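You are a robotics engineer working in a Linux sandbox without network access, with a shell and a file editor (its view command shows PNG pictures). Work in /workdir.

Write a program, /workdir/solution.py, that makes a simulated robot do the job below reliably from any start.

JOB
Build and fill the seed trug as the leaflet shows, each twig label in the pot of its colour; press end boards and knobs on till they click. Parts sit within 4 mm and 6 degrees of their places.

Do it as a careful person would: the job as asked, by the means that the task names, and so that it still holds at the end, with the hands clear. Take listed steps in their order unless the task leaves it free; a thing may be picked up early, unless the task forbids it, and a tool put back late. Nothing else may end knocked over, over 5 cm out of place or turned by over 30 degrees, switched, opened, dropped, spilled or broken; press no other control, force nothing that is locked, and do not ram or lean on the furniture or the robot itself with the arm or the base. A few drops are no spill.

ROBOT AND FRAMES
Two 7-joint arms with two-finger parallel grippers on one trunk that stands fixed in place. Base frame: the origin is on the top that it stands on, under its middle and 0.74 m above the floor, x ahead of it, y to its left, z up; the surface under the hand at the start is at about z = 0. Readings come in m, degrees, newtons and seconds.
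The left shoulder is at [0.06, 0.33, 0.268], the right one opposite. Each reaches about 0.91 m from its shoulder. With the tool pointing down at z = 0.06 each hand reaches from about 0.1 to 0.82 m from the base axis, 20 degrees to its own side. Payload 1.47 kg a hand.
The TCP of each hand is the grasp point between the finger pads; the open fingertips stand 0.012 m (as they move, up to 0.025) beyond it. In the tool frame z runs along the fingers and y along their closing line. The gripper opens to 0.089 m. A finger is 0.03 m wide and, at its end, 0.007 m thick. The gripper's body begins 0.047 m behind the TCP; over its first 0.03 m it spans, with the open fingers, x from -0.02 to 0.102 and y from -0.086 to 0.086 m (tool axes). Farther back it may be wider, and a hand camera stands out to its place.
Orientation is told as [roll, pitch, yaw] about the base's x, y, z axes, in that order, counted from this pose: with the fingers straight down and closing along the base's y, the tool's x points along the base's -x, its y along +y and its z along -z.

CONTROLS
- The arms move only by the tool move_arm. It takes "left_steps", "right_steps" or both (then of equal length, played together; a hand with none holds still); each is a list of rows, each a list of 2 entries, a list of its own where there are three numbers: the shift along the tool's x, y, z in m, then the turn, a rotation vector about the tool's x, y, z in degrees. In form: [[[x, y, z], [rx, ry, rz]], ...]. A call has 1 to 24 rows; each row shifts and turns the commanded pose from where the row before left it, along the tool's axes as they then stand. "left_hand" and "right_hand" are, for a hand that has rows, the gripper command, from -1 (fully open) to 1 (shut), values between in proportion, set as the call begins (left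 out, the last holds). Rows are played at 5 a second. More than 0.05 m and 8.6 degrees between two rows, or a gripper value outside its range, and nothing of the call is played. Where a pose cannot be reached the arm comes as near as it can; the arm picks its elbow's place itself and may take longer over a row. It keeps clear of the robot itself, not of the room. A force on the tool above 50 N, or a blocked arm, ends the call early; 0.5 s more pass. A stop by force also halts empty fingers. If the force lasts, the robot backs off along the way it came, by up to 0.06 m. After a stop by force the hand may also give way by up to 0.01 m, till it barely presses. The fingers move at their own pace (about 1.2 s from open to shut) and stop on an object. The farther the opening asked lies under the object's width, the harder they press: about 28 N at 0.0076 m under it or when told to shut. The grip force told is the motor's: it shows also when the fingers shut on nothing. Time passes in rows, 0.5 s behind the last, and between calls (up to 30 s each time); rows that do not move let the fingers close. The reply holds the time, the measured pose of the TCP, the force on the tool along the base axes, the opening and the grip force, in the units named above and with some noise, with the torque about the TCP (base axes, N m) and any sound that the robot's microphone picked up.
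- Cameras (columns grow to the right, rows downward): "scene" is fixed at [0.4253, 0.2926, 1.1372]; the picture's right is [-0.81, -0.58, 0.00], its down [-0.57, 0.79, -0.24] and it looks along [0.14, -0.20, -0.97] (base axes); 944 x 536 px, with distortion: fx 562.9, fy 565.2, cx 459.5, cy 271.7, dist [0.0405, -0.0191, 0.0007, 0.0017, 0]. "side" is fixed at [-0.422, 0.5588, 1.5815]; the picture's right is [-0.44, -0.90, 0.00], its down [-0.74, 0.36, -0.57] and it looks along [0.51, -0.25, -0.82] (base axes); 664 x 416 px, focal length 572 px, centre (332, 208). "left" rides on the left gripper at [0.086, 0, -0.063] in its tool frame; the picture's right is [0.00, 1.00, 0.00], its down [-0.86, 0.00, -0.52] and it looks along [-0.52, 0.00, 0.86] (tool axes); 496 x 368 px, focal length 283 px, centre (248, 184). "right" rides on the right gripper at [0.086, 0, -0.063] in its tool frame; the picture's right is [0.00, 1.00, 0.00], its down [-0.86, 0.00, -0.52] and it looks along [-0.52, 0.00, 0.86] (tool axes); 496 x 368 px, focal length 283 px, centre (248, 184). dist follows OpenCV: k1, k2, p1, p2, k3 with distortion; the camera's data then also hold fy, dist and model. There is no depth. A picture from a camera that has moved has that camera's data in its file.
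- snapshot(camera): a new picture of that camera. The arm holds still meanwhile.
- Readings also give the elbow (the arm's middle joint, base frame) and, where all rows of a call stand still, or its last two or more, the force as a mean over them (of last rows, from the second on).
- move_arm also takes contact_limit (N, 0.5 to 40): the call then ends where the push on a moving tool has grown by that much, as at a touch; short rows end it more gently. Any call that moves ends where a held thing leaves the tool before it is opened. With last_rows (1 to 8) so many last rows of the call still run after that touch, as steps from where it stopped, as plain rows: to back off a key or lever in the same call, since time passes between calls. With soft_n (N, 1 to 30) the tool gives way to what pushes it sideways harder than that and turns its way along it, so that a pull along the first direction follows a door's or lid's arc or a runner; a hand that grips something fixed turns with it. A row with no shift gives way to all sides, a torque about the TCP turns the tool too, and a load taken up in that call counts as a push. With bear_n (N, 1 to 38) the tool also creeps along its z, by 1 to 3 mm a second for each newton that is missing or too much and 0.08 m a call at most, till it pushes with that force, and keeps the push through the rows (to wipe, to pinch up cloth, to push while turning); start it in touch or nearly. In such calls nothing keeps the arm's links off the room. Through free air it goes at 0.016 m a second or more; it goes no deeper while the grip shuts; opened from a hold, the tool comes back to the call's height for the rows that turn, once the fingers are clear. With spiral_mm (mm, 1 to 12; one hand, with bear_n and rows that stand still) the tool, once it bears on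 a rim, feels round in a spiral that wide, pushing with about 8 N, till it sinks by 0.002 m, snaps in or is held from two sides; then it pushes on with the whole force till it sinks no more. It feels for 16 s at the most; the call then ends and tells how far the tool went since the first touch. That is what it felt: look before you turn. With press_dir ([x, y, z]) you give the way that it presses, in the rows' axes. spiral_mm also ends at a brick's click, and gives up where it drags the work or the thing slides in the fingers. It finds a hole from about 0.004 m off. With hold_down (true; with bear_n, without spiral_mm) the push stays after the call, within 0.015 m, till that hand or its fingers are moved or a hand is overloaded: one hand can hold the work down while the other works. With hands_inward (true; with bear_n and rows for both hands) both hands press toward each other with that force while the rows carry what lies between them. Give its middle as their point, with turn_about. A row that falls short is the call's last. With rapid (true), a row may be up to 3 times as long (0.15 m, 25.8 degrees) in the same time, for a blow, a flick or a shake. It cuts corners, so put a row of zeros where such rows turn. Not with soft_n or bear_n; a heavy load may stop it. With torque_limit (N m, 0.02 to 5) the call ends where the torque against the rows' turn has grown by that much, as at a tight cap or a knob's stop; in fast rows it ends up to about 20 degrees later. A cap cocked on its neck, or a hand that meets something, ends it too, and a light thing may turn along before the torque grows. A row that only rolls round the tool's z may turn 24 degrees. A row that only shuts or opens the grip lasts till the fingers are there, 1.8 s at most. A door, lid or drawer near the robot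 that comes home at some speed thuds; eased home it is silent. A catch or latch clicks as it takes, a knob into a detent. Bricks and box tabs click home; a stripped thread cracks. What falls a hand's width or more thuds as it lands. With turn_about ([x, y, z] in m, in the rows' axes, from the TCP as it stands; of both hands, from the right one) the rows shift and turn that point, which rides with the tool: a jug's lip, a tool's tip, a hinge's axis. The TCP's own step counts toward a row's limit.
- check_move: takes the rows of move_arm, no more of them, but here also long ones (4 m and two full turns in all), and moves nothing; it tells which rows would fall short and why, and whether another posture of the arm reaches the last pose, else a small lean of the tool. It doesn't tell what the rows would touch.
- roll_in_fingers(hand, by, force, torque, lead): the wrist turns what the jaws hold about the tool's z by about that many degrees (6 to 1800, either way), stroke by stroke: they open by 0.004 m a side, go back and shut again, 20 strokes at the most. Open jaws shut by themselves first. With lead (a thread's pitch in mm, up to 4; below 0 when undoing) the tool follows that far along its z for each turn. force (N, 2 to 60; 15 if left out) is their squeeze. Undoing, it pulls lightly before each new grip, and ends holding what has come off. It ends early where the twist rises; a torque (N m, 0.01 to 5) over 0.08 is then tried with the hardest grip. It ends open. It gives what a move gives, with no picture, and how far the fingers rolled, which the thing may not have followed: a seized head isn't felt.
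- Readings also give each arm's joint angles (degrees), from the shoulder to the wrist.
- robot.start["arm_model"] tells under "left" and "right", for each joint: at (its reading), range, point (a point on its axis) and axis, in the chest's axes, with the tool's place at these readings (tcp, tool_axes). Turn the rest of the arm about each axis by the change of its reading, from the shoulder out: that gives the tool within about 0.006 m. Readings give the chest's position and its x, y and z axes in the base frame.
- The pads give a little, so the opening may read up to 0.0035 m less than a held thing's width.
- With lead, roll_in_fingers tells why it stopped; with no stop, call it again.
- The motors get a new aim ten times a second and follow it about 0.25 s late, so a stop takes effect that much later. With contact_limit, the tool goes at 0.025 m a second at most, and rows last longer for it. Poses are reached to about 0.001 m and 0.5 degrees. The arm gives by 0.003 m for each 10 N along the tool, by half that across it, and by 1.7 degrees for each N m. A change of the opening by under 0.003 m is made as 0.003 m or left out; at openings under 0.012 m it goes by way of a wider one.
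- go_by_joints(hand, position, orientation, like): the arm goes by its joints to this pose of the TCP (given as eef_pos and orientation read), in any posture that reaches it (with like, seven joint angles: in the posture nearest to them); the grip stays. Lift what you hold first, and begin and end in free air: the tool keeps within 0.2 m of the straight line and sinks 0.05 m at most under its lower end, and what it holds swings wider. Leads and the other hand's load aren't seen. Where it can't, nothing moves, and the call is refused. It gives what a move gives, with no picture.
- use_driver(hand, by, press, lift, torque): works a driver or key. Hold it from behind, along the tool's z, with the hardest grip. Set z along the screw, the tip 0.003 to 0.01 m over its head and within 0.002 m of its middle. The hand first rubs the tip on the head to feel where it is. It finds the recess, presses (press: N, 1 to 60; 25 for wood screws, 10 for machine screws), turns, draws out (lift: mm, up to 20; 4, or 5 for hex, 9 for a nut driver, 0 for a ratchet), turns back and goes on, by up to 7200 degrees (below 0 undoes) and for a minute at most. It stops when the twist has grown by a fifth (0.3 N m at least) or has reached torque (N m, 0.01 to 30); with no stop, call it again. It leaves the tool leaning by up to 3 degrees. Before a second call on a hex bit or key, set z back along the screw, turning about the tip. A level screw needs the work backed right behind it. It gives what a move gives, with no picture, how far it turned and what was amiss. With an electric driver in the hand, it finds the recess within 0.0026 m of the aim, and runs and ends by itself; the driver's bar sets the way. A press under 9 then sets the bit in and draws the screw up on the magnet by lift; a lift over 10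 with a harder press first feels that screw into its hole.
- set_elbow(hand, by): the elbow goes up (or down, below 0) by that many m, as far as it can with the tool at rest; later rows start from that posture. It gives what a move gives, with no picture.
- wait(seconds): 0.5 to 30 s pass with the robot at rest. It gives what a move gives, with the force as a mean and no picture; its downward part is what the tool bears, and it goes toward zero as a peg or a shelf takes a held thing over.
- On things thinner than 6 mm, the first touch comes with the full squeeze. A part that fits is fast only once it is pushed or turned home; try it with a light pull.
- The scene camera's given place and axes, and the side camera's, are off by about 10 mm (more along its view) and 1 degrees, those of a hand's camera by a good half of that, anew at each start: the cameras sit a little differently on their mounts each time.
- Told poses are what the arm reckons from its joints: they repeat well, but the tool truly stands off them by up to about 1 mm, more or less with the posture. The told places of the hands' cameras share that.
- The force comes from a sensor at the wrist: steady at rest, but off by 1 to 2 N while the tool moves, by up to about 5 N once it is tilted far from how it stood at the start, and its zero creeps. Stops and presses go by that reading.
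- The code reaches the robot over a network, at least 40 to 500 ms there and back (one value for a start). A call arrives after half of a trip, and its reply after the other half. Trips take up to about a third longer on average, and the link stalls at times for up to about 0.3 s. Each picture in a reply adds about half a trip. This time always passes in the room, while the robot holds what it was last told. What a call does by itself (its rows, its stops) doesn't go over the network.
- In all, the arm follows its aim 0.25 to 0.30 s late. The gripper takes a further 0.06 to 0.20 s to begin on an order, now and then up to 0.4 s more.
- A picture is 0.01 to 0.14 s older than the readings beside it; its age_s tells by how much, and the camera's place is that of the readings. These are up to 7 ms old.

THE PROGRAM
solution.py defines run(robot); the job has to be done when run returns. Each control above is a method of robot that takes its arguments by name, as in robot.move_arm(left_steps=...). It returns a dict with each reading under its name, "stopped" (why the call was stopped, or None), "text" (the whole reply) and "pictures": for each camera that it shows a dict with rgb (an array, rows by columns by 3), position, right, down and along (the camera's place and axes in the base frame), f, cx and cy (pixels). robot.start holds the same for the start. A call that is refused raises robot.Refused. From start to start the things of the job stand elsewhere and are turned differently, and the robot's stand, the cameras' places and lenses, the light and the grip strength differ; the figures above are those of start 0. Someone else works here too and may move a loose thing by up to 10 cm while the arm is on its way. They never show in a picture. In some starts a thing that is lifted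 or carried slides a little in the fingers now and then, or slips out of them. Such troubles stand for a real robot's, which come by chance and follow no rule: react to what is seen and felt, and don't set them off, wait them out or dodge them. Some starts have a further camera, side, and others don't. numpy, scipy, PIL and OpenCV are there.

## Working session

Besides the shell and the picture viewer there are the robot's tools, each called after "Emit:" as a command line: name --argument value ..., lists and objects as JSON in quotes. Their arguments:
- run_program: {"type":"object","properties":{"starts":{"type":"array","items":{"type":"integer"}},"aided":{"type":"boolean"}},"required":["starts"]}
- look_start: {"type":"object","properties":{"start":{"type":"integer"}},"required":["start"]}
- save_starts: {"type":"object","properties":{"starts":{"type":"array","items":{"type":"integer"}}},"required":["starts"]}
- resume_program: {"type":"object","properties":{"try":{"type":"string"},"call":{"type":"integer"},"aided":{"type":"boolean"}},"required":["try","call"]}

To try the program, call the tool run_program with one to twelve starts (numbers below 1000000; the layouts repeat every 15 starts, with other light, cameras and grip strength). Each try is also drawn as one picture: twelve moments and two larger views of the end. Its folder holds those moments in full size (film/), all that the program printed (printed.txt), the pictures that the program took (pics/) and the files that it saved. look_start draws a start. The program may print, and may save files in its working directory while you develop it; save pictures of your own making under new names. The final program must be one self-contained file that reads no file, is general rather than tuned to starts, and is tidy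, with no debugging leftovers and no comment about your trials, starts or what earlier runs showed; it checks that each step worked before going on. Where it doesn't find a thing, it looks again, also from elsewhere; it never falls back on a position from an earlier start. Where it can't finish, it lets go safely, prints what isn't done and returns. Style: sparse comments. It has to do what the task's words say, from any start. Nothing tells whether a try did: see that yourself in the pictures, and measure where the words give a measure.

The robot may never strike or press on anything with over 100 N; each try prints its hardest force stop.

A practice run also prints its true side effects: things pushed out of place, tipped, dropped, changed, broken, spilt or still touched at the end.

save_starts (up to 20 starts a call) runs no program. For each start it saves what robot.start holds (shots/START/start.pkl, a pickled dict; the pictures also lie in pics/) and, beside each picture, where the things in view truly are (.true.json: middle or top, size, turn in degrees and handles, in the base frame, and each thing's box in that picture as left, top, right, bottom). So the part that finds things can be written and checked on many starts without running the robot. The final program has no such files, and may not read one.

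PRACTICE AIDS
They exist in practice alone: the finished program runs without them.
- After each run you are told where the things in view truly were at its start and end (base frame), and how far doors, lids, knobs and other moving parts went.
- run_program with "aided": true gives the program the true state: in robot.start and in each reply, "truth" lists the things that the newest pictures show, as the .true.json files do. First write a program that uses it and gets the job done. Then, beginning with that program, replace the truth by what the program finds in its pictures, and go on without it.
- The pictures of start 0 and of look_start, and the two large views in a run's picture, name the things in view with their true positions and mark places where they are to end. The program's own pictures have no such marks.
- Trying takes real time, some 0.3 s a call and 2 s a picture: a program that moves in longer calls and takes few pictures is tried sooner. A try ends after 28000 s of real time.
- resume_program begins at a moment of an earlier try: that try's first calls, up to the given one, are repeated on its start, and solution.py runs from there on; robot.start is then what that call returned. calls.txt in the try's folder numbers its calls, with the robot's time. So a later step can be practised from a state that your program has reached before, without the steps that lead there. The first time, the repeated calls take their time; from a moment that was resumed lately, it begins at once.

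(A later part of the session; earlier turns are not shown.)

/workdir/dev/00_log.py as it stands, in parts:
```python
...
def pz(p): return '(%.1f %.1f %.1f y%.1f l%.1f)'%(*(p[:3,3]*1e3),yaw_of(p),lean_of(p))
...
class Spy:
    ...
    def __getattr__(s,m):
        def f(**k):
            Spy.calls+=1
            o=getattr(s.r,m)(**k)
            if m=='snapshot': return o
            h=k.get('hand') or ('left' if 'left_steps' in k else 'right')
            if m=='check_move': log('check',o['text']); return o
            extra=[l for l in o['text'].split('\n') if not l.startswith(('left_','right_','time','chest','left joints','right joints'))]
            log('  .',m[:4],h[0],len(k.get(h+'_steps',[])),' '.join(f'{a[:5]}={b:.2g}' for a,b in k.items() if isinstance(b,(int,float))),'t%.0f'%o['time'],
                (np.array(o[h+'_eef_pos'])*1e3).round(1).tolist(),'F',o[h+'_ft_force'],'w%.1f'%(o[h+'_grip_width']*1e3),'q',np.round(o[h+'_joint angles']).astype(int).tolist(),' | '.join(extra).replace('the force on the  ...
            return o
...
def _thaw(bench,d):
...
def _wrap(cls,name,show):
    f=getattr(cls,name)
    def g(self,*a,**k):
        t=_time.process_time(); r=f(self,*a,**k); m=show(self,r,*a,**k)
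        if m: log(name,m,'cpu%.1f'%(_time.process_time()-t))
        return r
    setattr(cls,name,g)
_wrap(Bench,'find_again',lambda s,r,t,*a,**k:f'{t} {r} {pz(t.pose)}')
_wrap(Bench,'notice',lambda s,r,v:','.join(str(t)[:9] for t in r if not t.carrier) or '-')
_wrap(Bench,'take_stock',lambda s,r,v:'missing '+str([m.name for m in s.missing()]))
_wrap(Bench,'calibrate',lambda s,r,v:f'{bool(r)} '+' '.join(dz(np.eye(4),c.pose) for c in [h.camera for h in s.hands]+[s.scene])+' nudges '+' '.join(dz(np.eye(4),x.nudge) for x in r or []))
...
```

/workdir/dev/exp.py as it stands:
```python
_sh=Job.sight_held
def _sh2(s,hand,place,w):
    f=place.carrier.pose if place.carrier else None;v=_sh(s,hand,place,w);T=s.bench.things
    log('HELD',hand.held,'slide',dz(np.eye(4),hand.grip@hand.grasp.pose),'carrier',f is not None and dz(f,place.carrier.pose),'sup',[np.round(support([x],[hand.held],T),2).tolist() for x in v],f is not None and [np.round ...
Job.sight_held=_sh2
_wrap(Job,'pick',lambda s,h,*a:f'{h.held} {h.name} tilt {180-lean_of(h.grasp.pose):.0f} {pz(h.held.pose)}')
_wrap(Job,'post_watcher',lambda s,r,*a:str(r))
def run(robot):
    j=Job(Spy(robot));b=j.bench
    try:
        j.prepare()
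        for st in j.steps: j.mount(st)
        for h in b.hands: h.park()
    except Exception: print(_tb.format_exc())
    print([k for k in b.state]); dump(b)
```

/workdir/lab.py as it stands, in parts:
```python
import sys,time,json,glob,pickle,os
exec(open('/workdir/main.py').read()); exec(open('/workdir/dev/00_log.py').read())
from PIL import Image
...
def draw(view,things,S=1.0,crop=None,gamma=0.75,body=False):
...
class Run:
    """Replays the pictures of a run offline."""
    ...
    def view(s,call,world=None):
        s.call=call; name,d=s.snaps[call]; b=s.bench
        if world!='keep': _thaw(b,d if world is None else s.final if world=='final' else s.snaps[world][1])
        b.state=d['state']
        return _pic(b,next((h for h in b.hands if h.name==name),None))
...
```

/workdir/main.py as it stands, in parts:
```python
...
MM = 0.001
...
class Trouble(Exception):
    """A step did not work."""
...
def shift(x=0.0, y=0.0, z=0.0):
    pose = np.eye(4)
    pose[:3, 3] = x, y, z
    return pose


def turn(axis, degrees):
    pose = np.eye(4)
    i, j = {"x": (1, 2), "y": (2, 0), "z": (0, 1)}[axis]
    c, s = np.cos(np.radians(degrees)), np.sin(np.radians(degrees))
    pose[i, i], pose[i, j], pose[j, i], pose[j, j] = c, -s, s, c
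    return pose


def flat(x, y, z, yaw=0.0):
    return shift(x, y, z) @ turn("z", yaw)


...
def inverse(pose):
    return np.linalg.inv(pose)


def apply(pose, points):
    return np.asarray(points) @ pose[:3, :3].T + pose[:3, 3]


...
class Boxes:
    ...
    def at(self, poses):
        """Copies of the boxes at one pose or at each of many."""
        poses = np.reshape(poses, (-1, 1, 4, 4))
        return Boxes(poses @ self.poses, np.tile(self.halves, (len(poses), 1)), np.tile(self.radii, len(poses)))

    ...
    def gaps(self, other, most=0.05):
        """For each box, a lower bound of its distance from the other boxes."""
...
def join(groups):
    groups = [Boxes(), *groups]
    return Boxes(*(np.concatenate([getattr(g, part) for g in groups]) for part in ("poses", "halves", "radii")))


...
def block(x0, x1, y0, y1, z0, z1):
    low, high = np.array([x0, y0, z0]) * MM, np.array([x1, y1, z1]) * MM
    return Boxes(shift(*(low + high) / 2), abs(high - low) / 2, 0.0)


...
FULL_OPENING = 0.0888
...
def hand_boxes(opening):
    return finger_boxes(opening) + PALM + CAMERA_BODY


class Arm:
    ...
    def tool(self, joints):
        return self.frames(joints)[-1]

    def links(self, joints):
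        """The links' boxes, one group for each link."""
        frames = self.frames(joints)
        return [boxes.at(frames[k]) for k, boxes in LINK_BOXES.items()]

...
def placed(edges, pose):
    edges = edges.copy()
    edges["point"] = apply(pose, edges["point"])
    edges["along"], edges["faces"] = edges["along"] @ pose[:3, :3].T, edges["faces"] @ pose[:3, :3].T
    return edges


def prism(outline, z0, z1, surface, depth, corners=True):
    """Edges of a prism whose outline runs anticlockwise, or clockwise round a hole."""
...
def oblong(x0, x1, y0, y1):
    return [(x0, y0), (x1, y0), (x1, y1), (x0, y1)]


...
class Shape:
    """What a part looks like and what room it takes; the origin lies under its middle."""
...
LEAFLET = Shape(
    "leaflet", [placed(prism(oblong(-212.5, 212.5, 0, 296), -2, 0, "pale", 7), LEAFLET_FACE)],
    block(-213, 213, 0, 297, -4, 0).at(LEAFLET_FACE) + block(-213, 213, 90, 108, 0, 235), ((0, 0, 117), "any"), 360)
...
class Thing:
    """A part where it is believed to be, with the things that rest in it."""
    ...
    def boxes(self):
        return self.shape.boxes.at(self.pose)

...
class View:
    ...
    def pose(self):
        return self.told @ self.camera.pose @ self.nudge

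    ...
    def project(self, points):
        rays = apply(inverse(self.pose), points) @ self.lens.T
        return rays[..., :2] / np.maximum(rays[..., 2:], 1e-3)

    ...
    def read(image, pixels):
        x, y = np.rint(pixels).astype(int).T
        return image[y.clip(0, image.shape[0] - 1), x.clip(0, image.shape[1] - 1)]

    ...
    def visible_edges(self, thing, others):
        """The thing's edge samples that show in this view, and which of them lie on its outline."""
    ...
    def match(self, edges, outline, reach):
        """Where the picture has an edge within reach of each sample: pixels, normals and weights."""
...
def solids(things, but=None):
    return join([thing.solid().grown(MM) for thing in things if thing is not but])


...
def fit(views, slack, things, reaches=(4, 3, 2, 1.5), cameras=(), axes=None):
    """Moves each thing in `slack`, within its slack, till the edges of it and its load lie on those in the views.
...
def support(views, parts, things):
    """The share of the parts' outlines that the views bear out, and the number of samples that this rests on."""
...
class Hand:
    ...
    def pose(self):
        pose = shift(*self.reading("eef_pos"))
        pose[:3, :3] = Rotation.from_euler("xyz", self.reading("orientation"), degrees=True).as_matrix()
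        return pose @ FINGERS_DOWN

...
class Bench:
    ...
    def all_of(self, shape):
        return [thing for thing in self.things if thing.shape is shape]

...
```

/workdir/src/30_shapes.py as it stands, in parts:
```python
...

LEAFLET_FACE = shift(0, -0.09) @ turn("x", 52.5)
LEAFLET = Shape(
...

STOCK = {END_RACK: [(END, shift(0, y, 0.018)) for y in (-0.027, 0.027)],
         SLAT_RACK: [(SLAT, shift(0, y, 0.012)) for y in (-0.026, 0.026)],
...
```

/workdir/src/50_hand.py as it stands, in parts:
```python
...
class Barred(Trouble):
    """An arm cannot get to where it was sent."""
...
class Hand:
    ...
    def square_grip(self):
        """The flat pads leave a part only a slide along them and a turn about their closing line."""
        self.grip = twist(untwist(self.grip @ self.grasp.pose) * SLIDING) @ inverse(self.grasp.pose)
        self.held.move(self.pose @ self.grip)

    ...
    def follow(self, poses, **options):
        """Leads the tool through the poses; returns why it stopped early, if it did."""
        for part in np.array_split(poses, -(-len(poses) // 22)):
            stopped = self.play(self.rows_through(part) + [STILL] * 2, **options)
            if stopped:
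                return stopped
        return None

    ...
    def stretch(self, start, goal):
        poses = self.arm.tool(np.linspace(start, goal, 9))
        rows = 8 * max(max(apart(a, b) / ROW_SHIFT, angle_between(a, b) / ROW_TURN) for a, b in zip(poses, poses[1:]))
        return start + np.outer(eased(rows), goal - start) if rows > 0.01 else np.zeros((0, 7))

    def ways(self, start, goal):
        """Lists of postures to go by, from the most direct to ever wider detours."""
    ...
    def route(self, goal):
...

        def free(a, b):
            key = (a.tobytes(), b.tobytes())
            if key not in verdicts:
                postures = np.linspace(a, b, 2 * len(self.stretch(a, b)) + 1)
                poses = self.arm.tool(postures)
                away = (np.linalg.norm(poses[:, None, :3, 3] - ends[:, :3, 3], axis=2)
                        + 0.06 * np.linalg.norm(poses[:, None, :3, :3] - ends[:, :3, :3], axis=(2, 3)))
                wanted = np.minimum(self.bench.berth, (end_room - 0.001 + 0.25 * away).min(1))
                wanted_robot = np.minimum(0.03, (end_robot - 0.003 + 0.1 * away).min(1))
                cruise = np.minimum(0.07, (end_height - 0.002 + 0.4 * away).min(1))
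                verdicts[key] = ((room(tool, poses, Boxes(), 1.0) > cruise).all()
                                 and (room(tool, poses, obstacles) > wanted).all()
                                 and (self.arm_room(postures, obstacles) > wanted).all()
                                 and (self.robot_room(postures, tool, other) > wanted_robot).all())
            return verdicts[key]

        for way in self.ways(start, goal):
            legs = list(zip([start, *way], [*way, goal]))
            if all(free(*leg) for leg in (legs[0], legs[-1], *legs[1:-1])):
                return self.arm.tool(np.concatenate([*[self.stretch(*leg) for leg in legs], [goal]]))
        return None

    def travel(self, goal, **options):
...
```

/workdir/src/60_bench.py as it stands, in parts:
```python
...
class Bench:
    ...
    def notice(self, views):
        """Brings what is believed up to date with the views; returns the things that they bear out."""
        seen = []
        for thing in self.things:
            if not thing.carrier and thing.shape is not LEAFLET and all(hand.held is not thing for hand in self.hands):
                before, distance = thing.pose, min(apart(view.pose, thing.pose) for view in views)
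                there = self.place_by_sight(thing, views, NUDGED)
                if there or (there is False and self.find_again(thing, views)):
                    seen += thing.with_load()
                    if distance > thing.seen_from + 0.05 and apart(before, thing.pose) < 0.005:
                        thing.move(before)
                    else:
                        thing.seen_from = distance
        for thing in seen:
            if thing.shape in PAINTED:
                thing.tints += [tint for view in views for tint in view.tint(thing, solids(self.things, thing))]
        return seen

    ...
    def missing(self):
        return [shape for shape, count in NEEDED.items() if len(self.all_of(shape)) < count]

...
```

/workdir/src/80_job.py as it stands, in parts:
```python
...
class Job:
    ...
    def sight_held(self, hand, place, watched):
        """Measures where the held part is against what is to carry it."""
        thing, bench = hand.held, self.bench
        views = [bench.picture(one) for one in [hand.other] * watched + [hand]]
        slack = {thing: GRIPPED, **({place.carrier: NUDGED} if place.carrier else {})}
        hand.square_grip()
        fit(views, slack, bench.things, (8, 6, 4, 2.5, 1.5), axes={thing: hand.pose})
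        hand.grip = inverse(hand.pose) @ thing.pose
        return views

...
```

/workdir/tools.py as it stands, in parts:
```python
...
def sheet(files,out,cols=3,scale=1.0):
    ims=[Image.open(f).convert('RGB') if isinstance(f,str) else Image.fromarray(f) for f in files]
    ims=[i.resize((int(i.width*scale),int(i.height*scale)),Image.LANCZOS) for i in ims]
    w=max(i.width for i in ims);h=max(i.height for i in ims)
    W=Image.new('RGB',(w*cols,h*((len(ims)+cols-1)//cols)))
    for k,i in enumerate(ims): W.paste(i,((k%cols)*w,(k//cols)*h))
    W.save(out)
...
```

```bash
cd /workdir && grep -v "take_stock" runs/013_start0/log.txt | sed -n '/^ 2[4-9] /,$p' | cut -c1-260 | head -60; cat runs/013_start0/calls.txt | sed -n 24,45p | tr '\n' ';'
```

```text
 24   . move r 16  t82 [183.7, 54.3, 203.8] F [0.2, -0.1, 0.2] w88.7 q [46, -7, 27, 127, 0, 66, 148] 
 25 PIC right
 25 notice floor,slat rack,label hol,pot,pot cpu0.2
 26   . move l 19  t87 [525.1, 643.8, 264.6] F [0.4, 0.0, -0.5] w88.7 q [-19, 5, -11, 110, -17, 50, 31] 
 27   . move l 19  t92 [746.3, 176.1, 154.5] F [0.5, -0.4, 0.0] w88.7 q [16, 33, -1, 96, -44, 24, 66] 
 28 PIC left
 28 notice pot plate,pot cpu0.1
 29   . move l 1 left_=0.41 t94 [746.3, 176.1, 154.4] F [0.5, -0.3, -0.1] w26.5 q [16, 33, -1, 96, -44, 24, 66] 
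 30   . move r 17  t98 [436.4, -377.3, 273.8] F [0.1, 1.2, 0.0] w88.7 q [11, -17, -16, 126, -6, 74, 74] 
 31   . move r 16  t102 [150.3, -667.9, 325.6] F [0.1, 0.1, 0.4] w88.7 q [-12, -40, -45, 124, -27, 88, 27] 
 32   . move l 17  t106 [516.5, -108.8, 225.8] F [0.2, -0.2, -0.5] w26.5 q [30, 35, 20, 70, -12, 76, 56] 
 33 PIC left
 33 notice floor,end rack,slat rack,label hol,yellow po,purple po,knob cpu0.2
 34   . move l 23 conta=7 t112 [516.1, -106.8, 132.4] F [0.1, 0.0, -0.1] w26.5 q [28, 38, 22, 81, -15, 63, 58] 
 35   . move l 1 left_=1 t113 [516.1, -106.8, 132.4] F [0.4, -0.3, -0.1] w9.9 q [28, 38, 22, 81, -15, 63, 58] 
 36   . move l 13  t116 [516.3, -106.6, 227.2] F [0.6, -0.4, -0.9] w9.9 q [29, 35, 22, 71, -13, 76, 56] 
 36 pick end board left tilt 0 (516.1 -106.4 112.9 y-174.7 l0.1) cpu0.8
 37   . move l 15  t120 [614.0, 21.5, 222.9] F [0.5, -0.5, -0.9] w9.9 q [26, 34, 5, 71, -2, 76, 120] 
 37 route NONE cpu1.3
 38   . move r 16  t125 [533.4, -387.4, 295.8] F [0.1, -1.6, 1.6] w88.7 q [20, -23, -31, 138, 20, 32, 75] 
 39   . move r 16  t128 [532.9, -124.2, 291.0] F [0.2, 3.0, -0.7] w89.1 q [38, -16, -15, 139, 52, 16, 110] stops so far: 1, the hardest at 50 N | stopped in row 10 (right hand): the force on the tool passed its limit at 50 N (the readings are from after the st
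 40   . move r 19  t133 [295.9, -114.7, 236.1] F [-0.2, 0.3, 0.3] w84.3 q [44, -9, 3, 124, -6, 90, 117] stops so far: 1, the hardest at 50 N
 41   . move r 19  t137 [493.4, 90.4, 114.9] F [0.6, -1.1, 2.2] w84.3 q [64, 48, 4, 91, -80, 89, 140] stops so far: 1, the hardest at 50 N
 41 post_watcher True cpu2.2
 42   . move l 19 conta=6 t141 [615.5, 20.9, 158.3] F [0.2, -0.4, 0.2] w9.9 q [26, 36, 4, 78, -2, 66, 120] stops so far: 1, the hardest at 50 N | stopped in row 17 (left hand): TOUCH
 43 PIC right
 44 PIC left
 44 HELD end board slide [-0.5 0.0 0.5 | 0.1 0.2 0.1] carrier [-0.5 -0.9 0.0 | -0.0 0.0 0.2] sup [[0.91, 80.0], [0.95, 39.0]] [[0.19, 58.0], [0.07, 73.0]] off [-1.8 0.6 -29.9 | 0.3 -0.0 0.1]
 45   . move l 6 conta=6 t142 [614.6, 20.5, 158.4] F [0.4, -0.6, 0.5] w9.9 q [26, 36, 4, 78, -3, 66, 121] stops so far: 1, the hardest at 50 N | stopped in row 4 (left hand): TOUCH
 46 PIC right
 47 PIC left
 47 HELD end board slide [-0.5 -0.0 0.9 | 0.2 0.1 0.2] carrier [-0.1 -1.5 0.0 | -0.0 0.0 0.4] sup [[0.96, 80.0], [0.97, 39.0]] [[0.22, 51.0], [0.14, 73.0]] off [-4.4 -0.5 -29.5 | -0.0 0.2 0.6]
 48   . move l 6 conta=6 t144 [615.8, 22.0, 158.4] F [0.7, -0.6, 0.1] w9.9 q [26, 36, 4, 78, -2, 66, 120] stops so far: 1, the hardest at 50 N | stopped in row 4 (left hand): TOUCH
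 49 PIC right
 50 PIC left
 50 HELD end board slide [-0.8 -0.1 0.7 | 0.2 0.1 0.1] carrier [-1.9 -2.0 -0.0 | -0.0 0.0 1.6] sup [[0.94, 80.0], [1.0, 39.0]] [[0.18, 49.0], [0.12, 59.0]] off [-8.3 -1.4 -29.8 | 0.1 0.0 2.3]
 51   . move l 6 conta=6 t146 [615.3, 22.1, 158.4] F [0.2, -0.7, 0.9] w9.9 q [27, 36, 3, 78, -2, 66, 122] stops so far: 1, the hardest at 50 N | stopped in row 4 (left hand): TOUCH
 52   . move l 20 conta=5 t147 [615.7, 22.2, 158.4] F [0.4, -0.4, 0.7] w9.9 q [27, 36, 3, 78, -2, 66, 122] stops so far: 1, the hardest at 50 N | stopped in row 5 (left hand): TOUCH
 53   . move l 6 bear_=9 t149 [616.2, 21.9, 158.3] F [-1.5, 1.9, 8.4] w9.9 q [27, 36, 3, 78, -2, 66, 122] stops so far: 1, the hardest at 50 N
 54   . move l 20 conta=5 t150 [616.1, 21.8, 158.3] F [-0.1, 0.3, 0.4] w9.9 q [27, 36, 3, 78, -2, 66, 123] stops so far: 1, the hardest at 50 N | stopped in row 5 (left hand): TOUCH
 55   . move l 6 bear_=9 spira=3 t159 [620.0, 21.5, 140.0] F [-0.4, -0.1, 0.4] w9.9 q [27, 38, 3, 78, -2, 64, 122] the left tool went since the first touch: [0.0042, 0.0, -0.0183] | stops so far: 1, the hardest at 50 N | stopped in row 6 (left hand): it sank a
 56   . move l 10 conta=5 t160 [620.2, 21.5, 140.0] F [0.0, -0.4, 0.6] w9.9 q [27, 38, 3, 78, -2, 64, 122] stops so far: 1, the hardest at 50 N | stopped in row 4 (left hand): TOUCH
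 57   . move l 6  t162 [620.5, 21.6, 149.7] F [0.2, -0.5, -1.2] w9.9 q [27, 37, 3, 78, -2, 65, 122] stops so far: 1, the hardest at 50 N
 58   . move l 6 conta=6 t164 [617.2, 30.4, 147.5] F [0.7, -0.7, -1.0] w9.9 q [26, 36, 3, 80, -1, 64, 121] stops so far: 1, the hardest at 50 N
 59 PIC right
 60 PIC left
 60 HELD end board slide [-0.5 -0.2 -0.6 | -0.1 0.5 0.1] carrier [-1.5 -0.7 -0.1 | 0.0 -0.0 3.8] sup [[1.0, 80.0], [0.97, 39.0]] [[0.19, 32.0], [0.45, 60.0]] off [-7.3 -1.6 -20.2 | -0.3 0.2 3.4]
 61   . move l 5 conta=6 t166 [617.5, 37.4, 146.3] F [-0.1, -0.4, -0.8] w9.9 q [26, 36, 2, 81, -1, 64, 124] stops so far: 1, the hardest at 50 N
 62 PIC right
 63 PIC left
 63 HELD end board slide [-0.4 -0.1 -0.5 | -0.2 0.5 0.1] carrier [0.2 0.2 -0.1 | 0.0 -0.0 0.1] sup [[0.92, 76.0], [0.92, 39.0]] [[0.22, 32.0], [0.44, 70.0]] off [-0.2 -0.3 -19.0 | 0.1 0.1 0.3]
 64   . move l 14 conta=5 t168 [618.2, 37.2, 140.1] F [-0.1, -0.1, 0.3] w9.9 q [26, 36, 2, 81, -1, 63, 124] stops so far: 1, the hardest at 50 N | stopped in row 7 (left hand): TOUCH
 65   . move l 6 bear_=9 t170 [618.7, 37.2, 140.1] F [-1.7, 1.4, 9.2] w9.9 q [26, 36, 2, 81, -1, 63, 124] stops so far: 1, the hardest at 50 N
 66   . move l 11 conta=5 t172 [618.1, 37.4, 140.0] F [-0.3, -0.1, -0.7] w9.9 q [26, 36, 2, 81, -1, 63, 123] stops so far: 1, the hardest at 50 N | stopped in row 5 (left hand): TOUCH
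 67   . move l 6 bear_=9 spira=3 t189 [617.4, 38.3, 139.4] F [-0.3, -2.8, 7.4] w9.9 q [26, 35, 1, 84, 0, 61, 122] the left tool went since the first touch: [-0.001, 0.001, -0.0006] | stops so far: 1, the hardest at 50 N
 68   . move l 11 conta=5 t190 [618.4, 38.9, 139.3] F [-0.5, -0.4, -0.2] w9.9 q [27, 35, 1, 83, 0, 61, 123] stops so far: 1, the hardest at 50 N | stopped in row 5 (left hand): TOUCH
 69   . move l 6  t192 [618.7, 38.7, 148.3] F [-0.4, -0.3, -1.5] w9.9 q [27, 35, 1, 82, 0, 62, 123] stops so far: 1, the hardest at 50 N
 70   . move l 4 conta=6 t194 [617.6, 37.2, 145.9] F [-0.2, -0.6, -1.1] w9.9 q [27, 35, 1, 81, 0, 63, 124] stops so far: 1, the hardest at 50 N
 71 PIC right
 72 PIC left
24 82.3 s move_arm;25 82.3 s snapshot;26 87.1 s move_arm;27 91.5 s move_arm;28 91.6 s snapshot;29 93.8 s move_arm;30 97.9 s move_arm;31 101.7 s move_arm;32 105.8 s move_arm;33 105.8 s snapshot;34 111.5 s move_arm;35 112.9 s move_arm;36 116.1 s move_arm;37 119.8 s move_arm;38 125.1 s move_arm;39 127.5 s move_arm;40 132.6 s move_arm;41 137.0 s move_arm;42 140.8 s move_arm;43 140.9 s snapshot;44 141.0 s snapshot;45 142.5 s move_arm;
```

View /workdir/runs/013_start0/film.png

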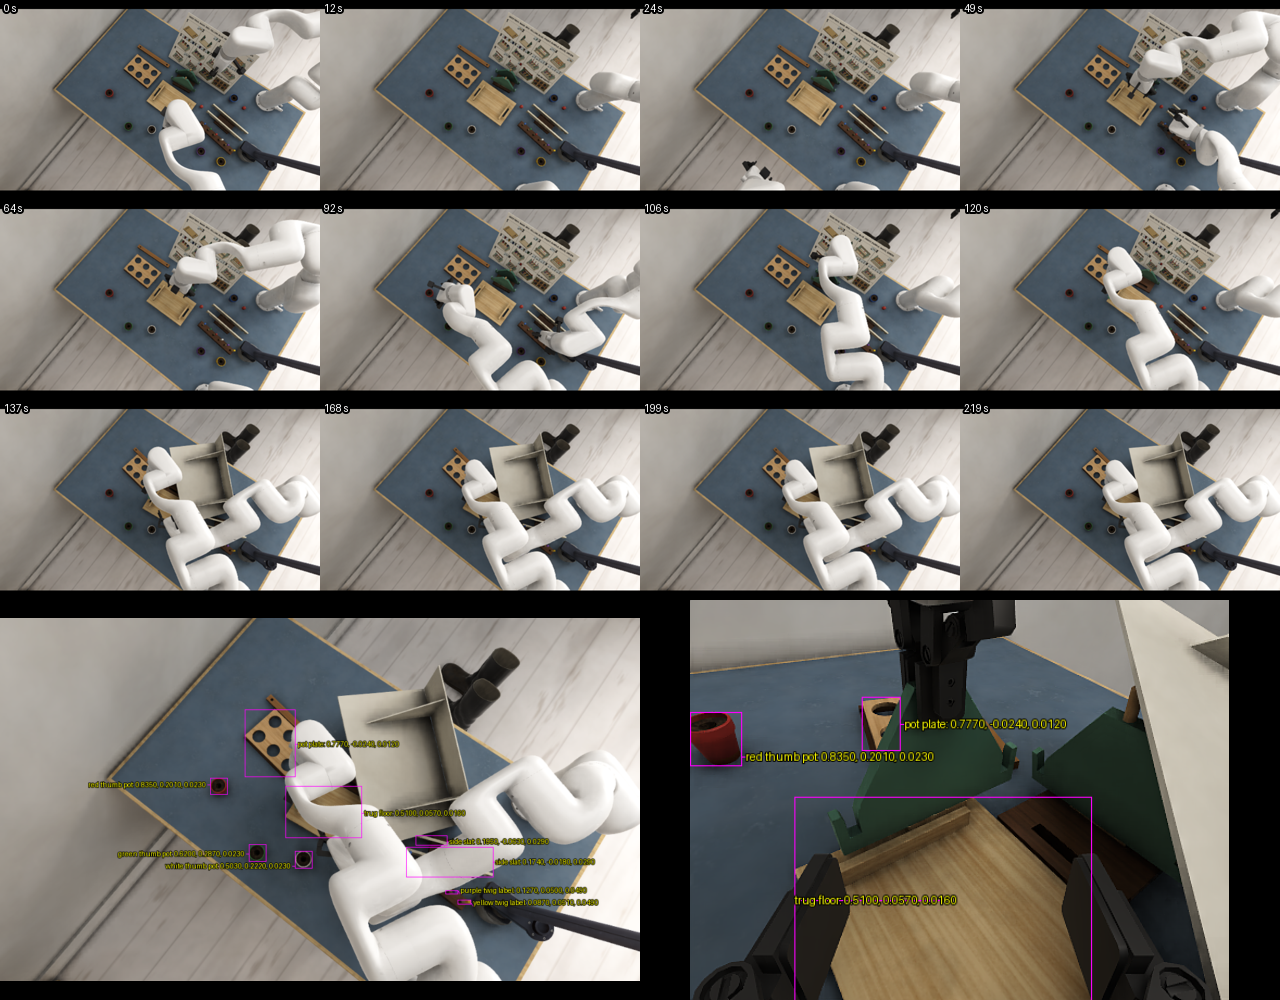

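```bash
cd /workdir && cat > t_l.py <<'E'
from lab import *
for run in ('011','012','013'):
    r=Run(run); _thaw(r.bench,r.final); print(run,pz(r.bench.all_of(LEAFLET)[0].pose))
r=Run('013'); b=r.bench; _thaw(b,r.snaps[33][1]); b.state=r.snaps[33][1]['state']; lf=b.all_of(LEAFLET)[0]; h=b.hands[1]
for q in ([20,-23,-31,138,20,32,75],[38,-16,-15,139,52,16,110]):
    q=np.array([q],float); print(pz(h.arm.tool(q)[0]),hand_boxes(FULL_OPENING).at(h.arm.tool(q)).gaps(lf.boxes(),.2).round(3),[l.gaps(lf.boxes(),.2).round(3) for l in h.arm.links(q)])
r=Run('012'); ims=[]; vs=[]
for c in r.calls:
    v=r.view(c,'final'); lf=r.bench.all_of(LEAFLET)[0]
    n=support([v],[lf],r.bench.things)
    if n[1]>50: print(c,n); ims.append(draw(v,[lf],1.0 if v.size[0]<600 else .52))
sheet(ims[:9],'v/a.png',3)
E
OMP_NUM_THREADS=1 python t_l.py
```

```text
011 (490.4 -307.0 0.0 y179.3 l0.0)
012 (489.3 -307.6 0.0 y179.0 l0.0)
013 (490.5 -308.2 0.0 y178.8 l0.0)
(535.6 -388.3 300.6 y-95.1 l141.7) [0.025 0.033 0.042 0.046 0.064 0.071 0.082 0.103 0.112 0.142 0.064 0.088
 0.116 0.117 0.091 0.115] [array([0.139, 0.157]), array([0.2, 0.2, 0.2]), array([0.162]), array([0.16 , 0.153])]
(536.9 -128.9 299.5 y-132.5 l130.9) [0.2   0.2   0.2   0.2   0.2   0.2   0.2   0.2   0.186 0.192 0.2   0.196
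 0.19  0.2   0.155 0.176] [array([0.127, 0.157]), array([0.2, 0.2, 0.2]), array([0.2]), array([0.179, 0.2  ])]
5 (np.float64(0.4965986394557823), 147)
13 (np.float64(0.2413793103448276), 58)
23 (np.float64(0.39344262295081966), 61)
35 (np.float64(0.11320754716981132), 53)
42 (np.float64(0.4444444444444444), 54)
49 (np.float64(0.46296296296296297), 54)
53 (np.float64(0.4444444444444444), 54)
70 (np.float64(0.48314606741573035), 89)
77 (np.float64(0.43820224719101125), 89)
81 (np.float64(0.4606741573033708), 89)
144 (np.float64(0.4105960264900662), 151)
148 (np.float64(0.41284403669724773), 109)
152 (np.float64(0.3904761904761905), 105)
156 (np.float64(0.42207792207792205), 154)
157 (np.float64(0.07575757575757576), 66)
```

View /workdir/v/a.png

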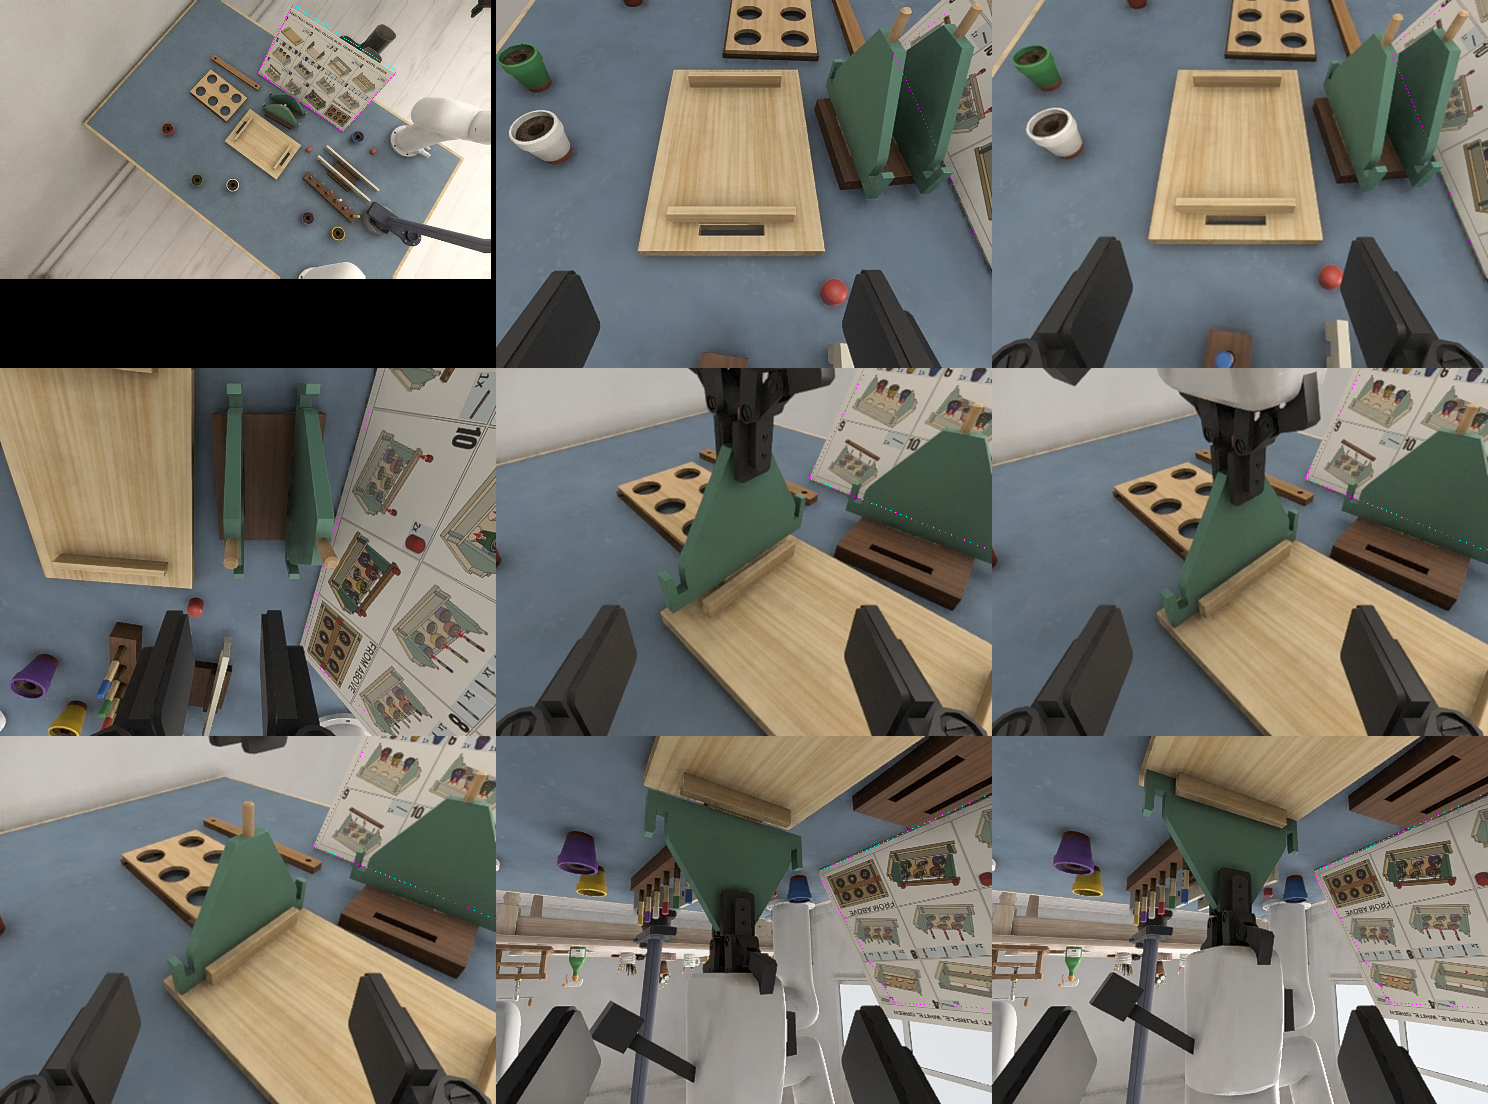

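```bash
cd /workdir && cat > t_l.py <<'E'
from lab import *
from scipy.optimize import least_squares
r=Run('012'); vs=[r.view(c,'final') for c in (5,13,23,42,70,77,144,156,157)]
b=r.bench; lf=b.all_of(LEAFLET)[0]
def make(p):
    face=shift(0,-0.09,p[6]*MM)@turn('x',p[3])
    sh=Shape('l',[placed(prism(oblong(-p[5],p[5],0,p[4]),-2,0,'pale',7),face)],block(-p[5],p[5],0,p[4],-2,0).at(face),((0,0,117),'any'),360)
    return Thing(sh,flat(p[0]*MM,p[1]*MM,0,p[2]))
p=np.array([489.3,-307.6,179,58,305,212.5,0.])
for reach in (14,10,8,5,3,2):
    t=make(p); M=[]
    for v in vs:
        e,o=v.visible_edges(t,solids(b.things,lf)); e=e[o]
        if len(e)<3: continue
        px,n,w=v.match(e,np.ones(len(e),bool),reach)
        l=apply(inverse(t.pose@shift(0,-0.09,p[6]*MM)@turn('x',p[3])),e['point'])/[p[5],p[4],1]
        M.append((v,l,px,n,w))
    def res(q):
        T=flat(q[0]*MM,q[1]*MM,0,q[2])@shift(0,-0.09,q[6]*MM)@turn('x',q[3])
        return np.concatenate([((v.project(apply(T,l*[q[5],q[4],1]))-px)*n).sum(1)*w for v,l,px,n,w in M])
    s=least_squares(res,p,loss='cauchy',f_scale=reach/4); p=s.x; print(p.round(1),np.median(abs(s.fun)).round(2),'top',(p[6]+p[4]*np.sin(np.radians(p[3]))).round(1),'back',(p[4]*np.cos(np.radians(p[3]))).round(1))
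t=make(p); sheet([draw(v,[t],1.0 if v.size[0]<600 else .52) for v in (vs[0],vs[4],vs[7])],'v/a.png',3)
E
OMP_NUM_THREADS=1 python t_l.py
```

```text
[ 486.4 -304.1  179.5   58.6  297.5  209.7    4.3] 1.21 top 258.3 back 155.1
[ 487.2 -303.1  179.5   58.3  297.   210.4    5.1] 0.85 top 257.8 back 156.0
[ 487.2 -302.4  179.5   58.   296.5  210.7    6. ] 0.66 top 257.5 back 156.9
[ 487.6 -302.3  179.5   58.   296.2  211.7    6.1] 0.3 top 257.2 back 157.0
[ 487.5 -302.3  179.6   57.8  295.9  211.9    6. ] 0.19 top 256.5 back 157.7
[ 487.3 -302.3  179.7   57.8  296.   212.1    6. ] 0.13 top 256.4 back 157.8
```

View /workdir/v/a.png

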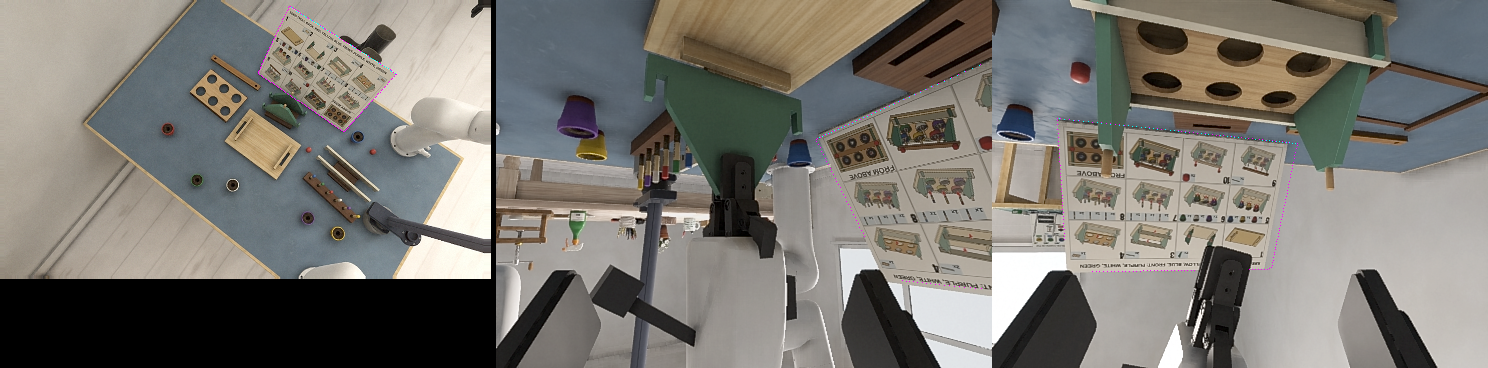

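```bash
cd /workdir && python - <<'E'
s=open('src/30_shapes.py').read()
a=s.index('LEAFLET_FACE ='); b=s.index('STOCK = {')
s=s[:a]+'''LEAFLET_FACE = shift(0, -0.09, 0.006) @ turn("x", 58)
LEAFLET = Shape(
    "leaflet", [placed(prism(oblong(-212, 212, 0, 296), -2, 0, "pale", 7), LEAFLET_FACE)],
    block(-215, 215, -6, 310, -8, 1).at(LEAFLET_FACE) + block(-215, 215, 50, 108, 0, 220), ((0, -11, 131), "any"), 360,
    block(-212, 212, 0, 296, -2, 0).at(LEAFLET_FACE))

'''+s[b:]
open('src/30_shapes.py','w').write(s)
s=open('src/50_hand.py').read()
s=s.replace('''        def free(a, b):
            key = (a.tobytes(), b.tobytes())
''','''        def free(a, b, berth):
            key = (a.tobytes(), b.tobytes(), berth)
''').replace('np.minimum(self.bench.berth, (end_room','np.minimum(berth, (end_room')
s=s.replace('''        for way in self.ways(start, goal):
            legs = list(zip([start, *way], [*way, goal]))
            if all(free(*leg) for leg in (legs[0], legs[-1], *legs[1:-1])):
                return self.arm.tool(np.concatenate([*[self.stretch(*leg) for leg in legs], [goal]]))
        return None
''','''        for berth, tries in ((0.045, 20), (self.bench.berth, None)):
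            for way in itertools.islice(self.ways(start, goal), tries):
                legs = list(zip([start, *way], [*way, goal]))
                if all(free(*leg, berth) for leg in (legs[0], legs[-1], *legs[1:-1])):
                    return self.arm.tool(np.concatenate([*[self.stretch(*leg) for leg in legs], [goal]]))
        return None
''')
s=s.replace('''        if stopped:
            raise Barred(f"the {self.name} arm was stopped''','''        if stopped:
            raise Trouble(f"the {self.name} arm was stopped''')
open('src/50_hand.py','w').write(s)
s=open('src/60_bench.py').read()
s=s.replace('if not thing.carrier and thing.shape is not LEAFLET and all(','if not thing.carrier and all(')
open('src/60_bench.py','w').write(s)
s=open('src/80_job.py').read()
s=s.replace('''        hand.square_grip()
        fit(''','''        hand.square_grip()
        if place.carrier not in [None, *bench.notice(views)]:
            raise Trouble(f"the {place.carrier} is not where it was")
        fit(''')
open('src/80_job.py','w').write(s)
s=open('dev/00_log.py').read()
s=s.replace("_wrap(Bench,'notice',lambda s,r,v:','.join(str(t)[:9] for t in r if not t.carrier) or '-')\n","")
s=s.replace("'left joints','right joints'","'left joints','right joints','stops so'")
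s=s.replace("_wrap(Bench,'take_stock',lambda s,r,v:'missing '+str([m.name for m in s.missing()]))","_wrap(Bench,'take_stock',lambda s,r,v:s.missing() and 'missing '+str([m.name for m in s.missing()]))")
open('dev/00_log.py','w').write(s)
E
sed -i 's/print(\[k for k in b.state\]); //' dev/exp.py; ./build.sh dev/00_log.py dev/exp.py
```

```text
(no output)
```

Emit:
run_program --starts '[0]' --aided true

```text
start 0: the program ran to its end; ended at 228 s after 75 calls; force stops 0; side effects: tg end0 is still touched; picture: runs/014_start0/film.png
truly, at the start (base frame, m): trug floor middle [0.509, 0.02, 0.016], turned 0.0 degrees; side slat middle [0.189, -0.046, 0.029], turned 174.0 degrees; side slat middle [0.183, -0.098, 0.029], turned 174.0 degrees; pot plate middle [0.772, -0.035, 0.012], turned 177.0 degrees; red thumb pot middle [0.835, 0.201, 0.023], turned 154.0 degrees; red twig label middle [0.207, 0.035, 0.049], turned 173.0 degrees; yellow thumb pot middle [0.1, 0.133, 0.023], turned -73.0 degrees; yellow twig label middle [0.088, 0.05, 0.049], turned 173.0 degrees; blue thumb pot middle [0.229, -0.213, 0.023], turned -89.0 degrees; blue twig label middle [0.286, 0.025, 0.049], turned 173.0 degrees; purple thumb pot middle [0.216, 0.153, 0.023], turned 89.0 degrees; purple twig label middle [0.128, 0.045, 0.049], turned 173.0 degrees; white thumb pot middle [0.503, 0.222, 0.023], turned 51.0 degrees; white twig label middle [0.167, 0.04, 0.049], turned 173.0 degrees; green thumb pot middle [0.62, 0.287, 0.023], turned 168.0 degrees; green twig label middle [0.247, 0.03, 0.049], turned 173.0 degrees
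truly, at the end (base frame, m): trug floor middle [0.507, 0.018, 0.016], turned -1.0 degrees; side slat middle [0.189, -0.046, 0.029], turned 174.0 degrees; side slat middle [0.183, -0.098, 0.029], turned 174.0 degrees; pot plate middle [0.772, -0.035, 0.012], turned 177.0 degrees; red thumb pot middle [0.835, 0.201, 0.023], turned 154.0 degrees; red twig label middle [0.207, 0.035, 0.049], turned 173.0 degrees; yellow thumb pot middle [0.1, 0.133, 0.023], turned -73.0 degrees; yellow twig label middle [0.088, 0.05, 0.049], turned 173.0 degrees; blue thumb pot middle [0.229, -0.213, 0.023], turned -89.0 degrees; blue twig label middle [0.286, 0.025, 0.049], turned 173.0 degrees; purple thumb pot middle [0.216, 0.153, 0.023], turned 89.0 degrees; purple twig label middle [0.128, 0.045, 0.049], turned 173.0 degrees; white thumb pot middle [0.503, 0.222, 0.023], turned 51.0 degrees; white twig label middle [0.167, 0.04, 0.049], turned 173.0 degrees; green thumb pot middle [0.62, 0.287, 0.023], turned 168.0 degrees; green twig label middle [0.247, 0.03, 0.049], turned 173.0 degrees
Traceback (most recent call last):
  File "solution.py", line 1669, in run
    for st in j.steps: j.mount(st)
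                       ~~~~~~~^^^^
  File "solution.py", line 1586, in mount
    self.put(self.pick(things, place), place)
    ~~~~~~~~^^^^^^^^^^^^^^^^^^^^^^^^^^^^^^^^^
  File "solution.py", line 1564, in put
    self.insert(hand, place, watched)
    ~~~~~~~~~~~^^^^^^^^^^^^^^^^^^^^^^
  File "solution.py", line 1549, in insert
    raise Trouble(f"the {hand.held} does not go in")
<run_path>.Trouble: the end board does not go in

real 111 s cpu 26 s
```

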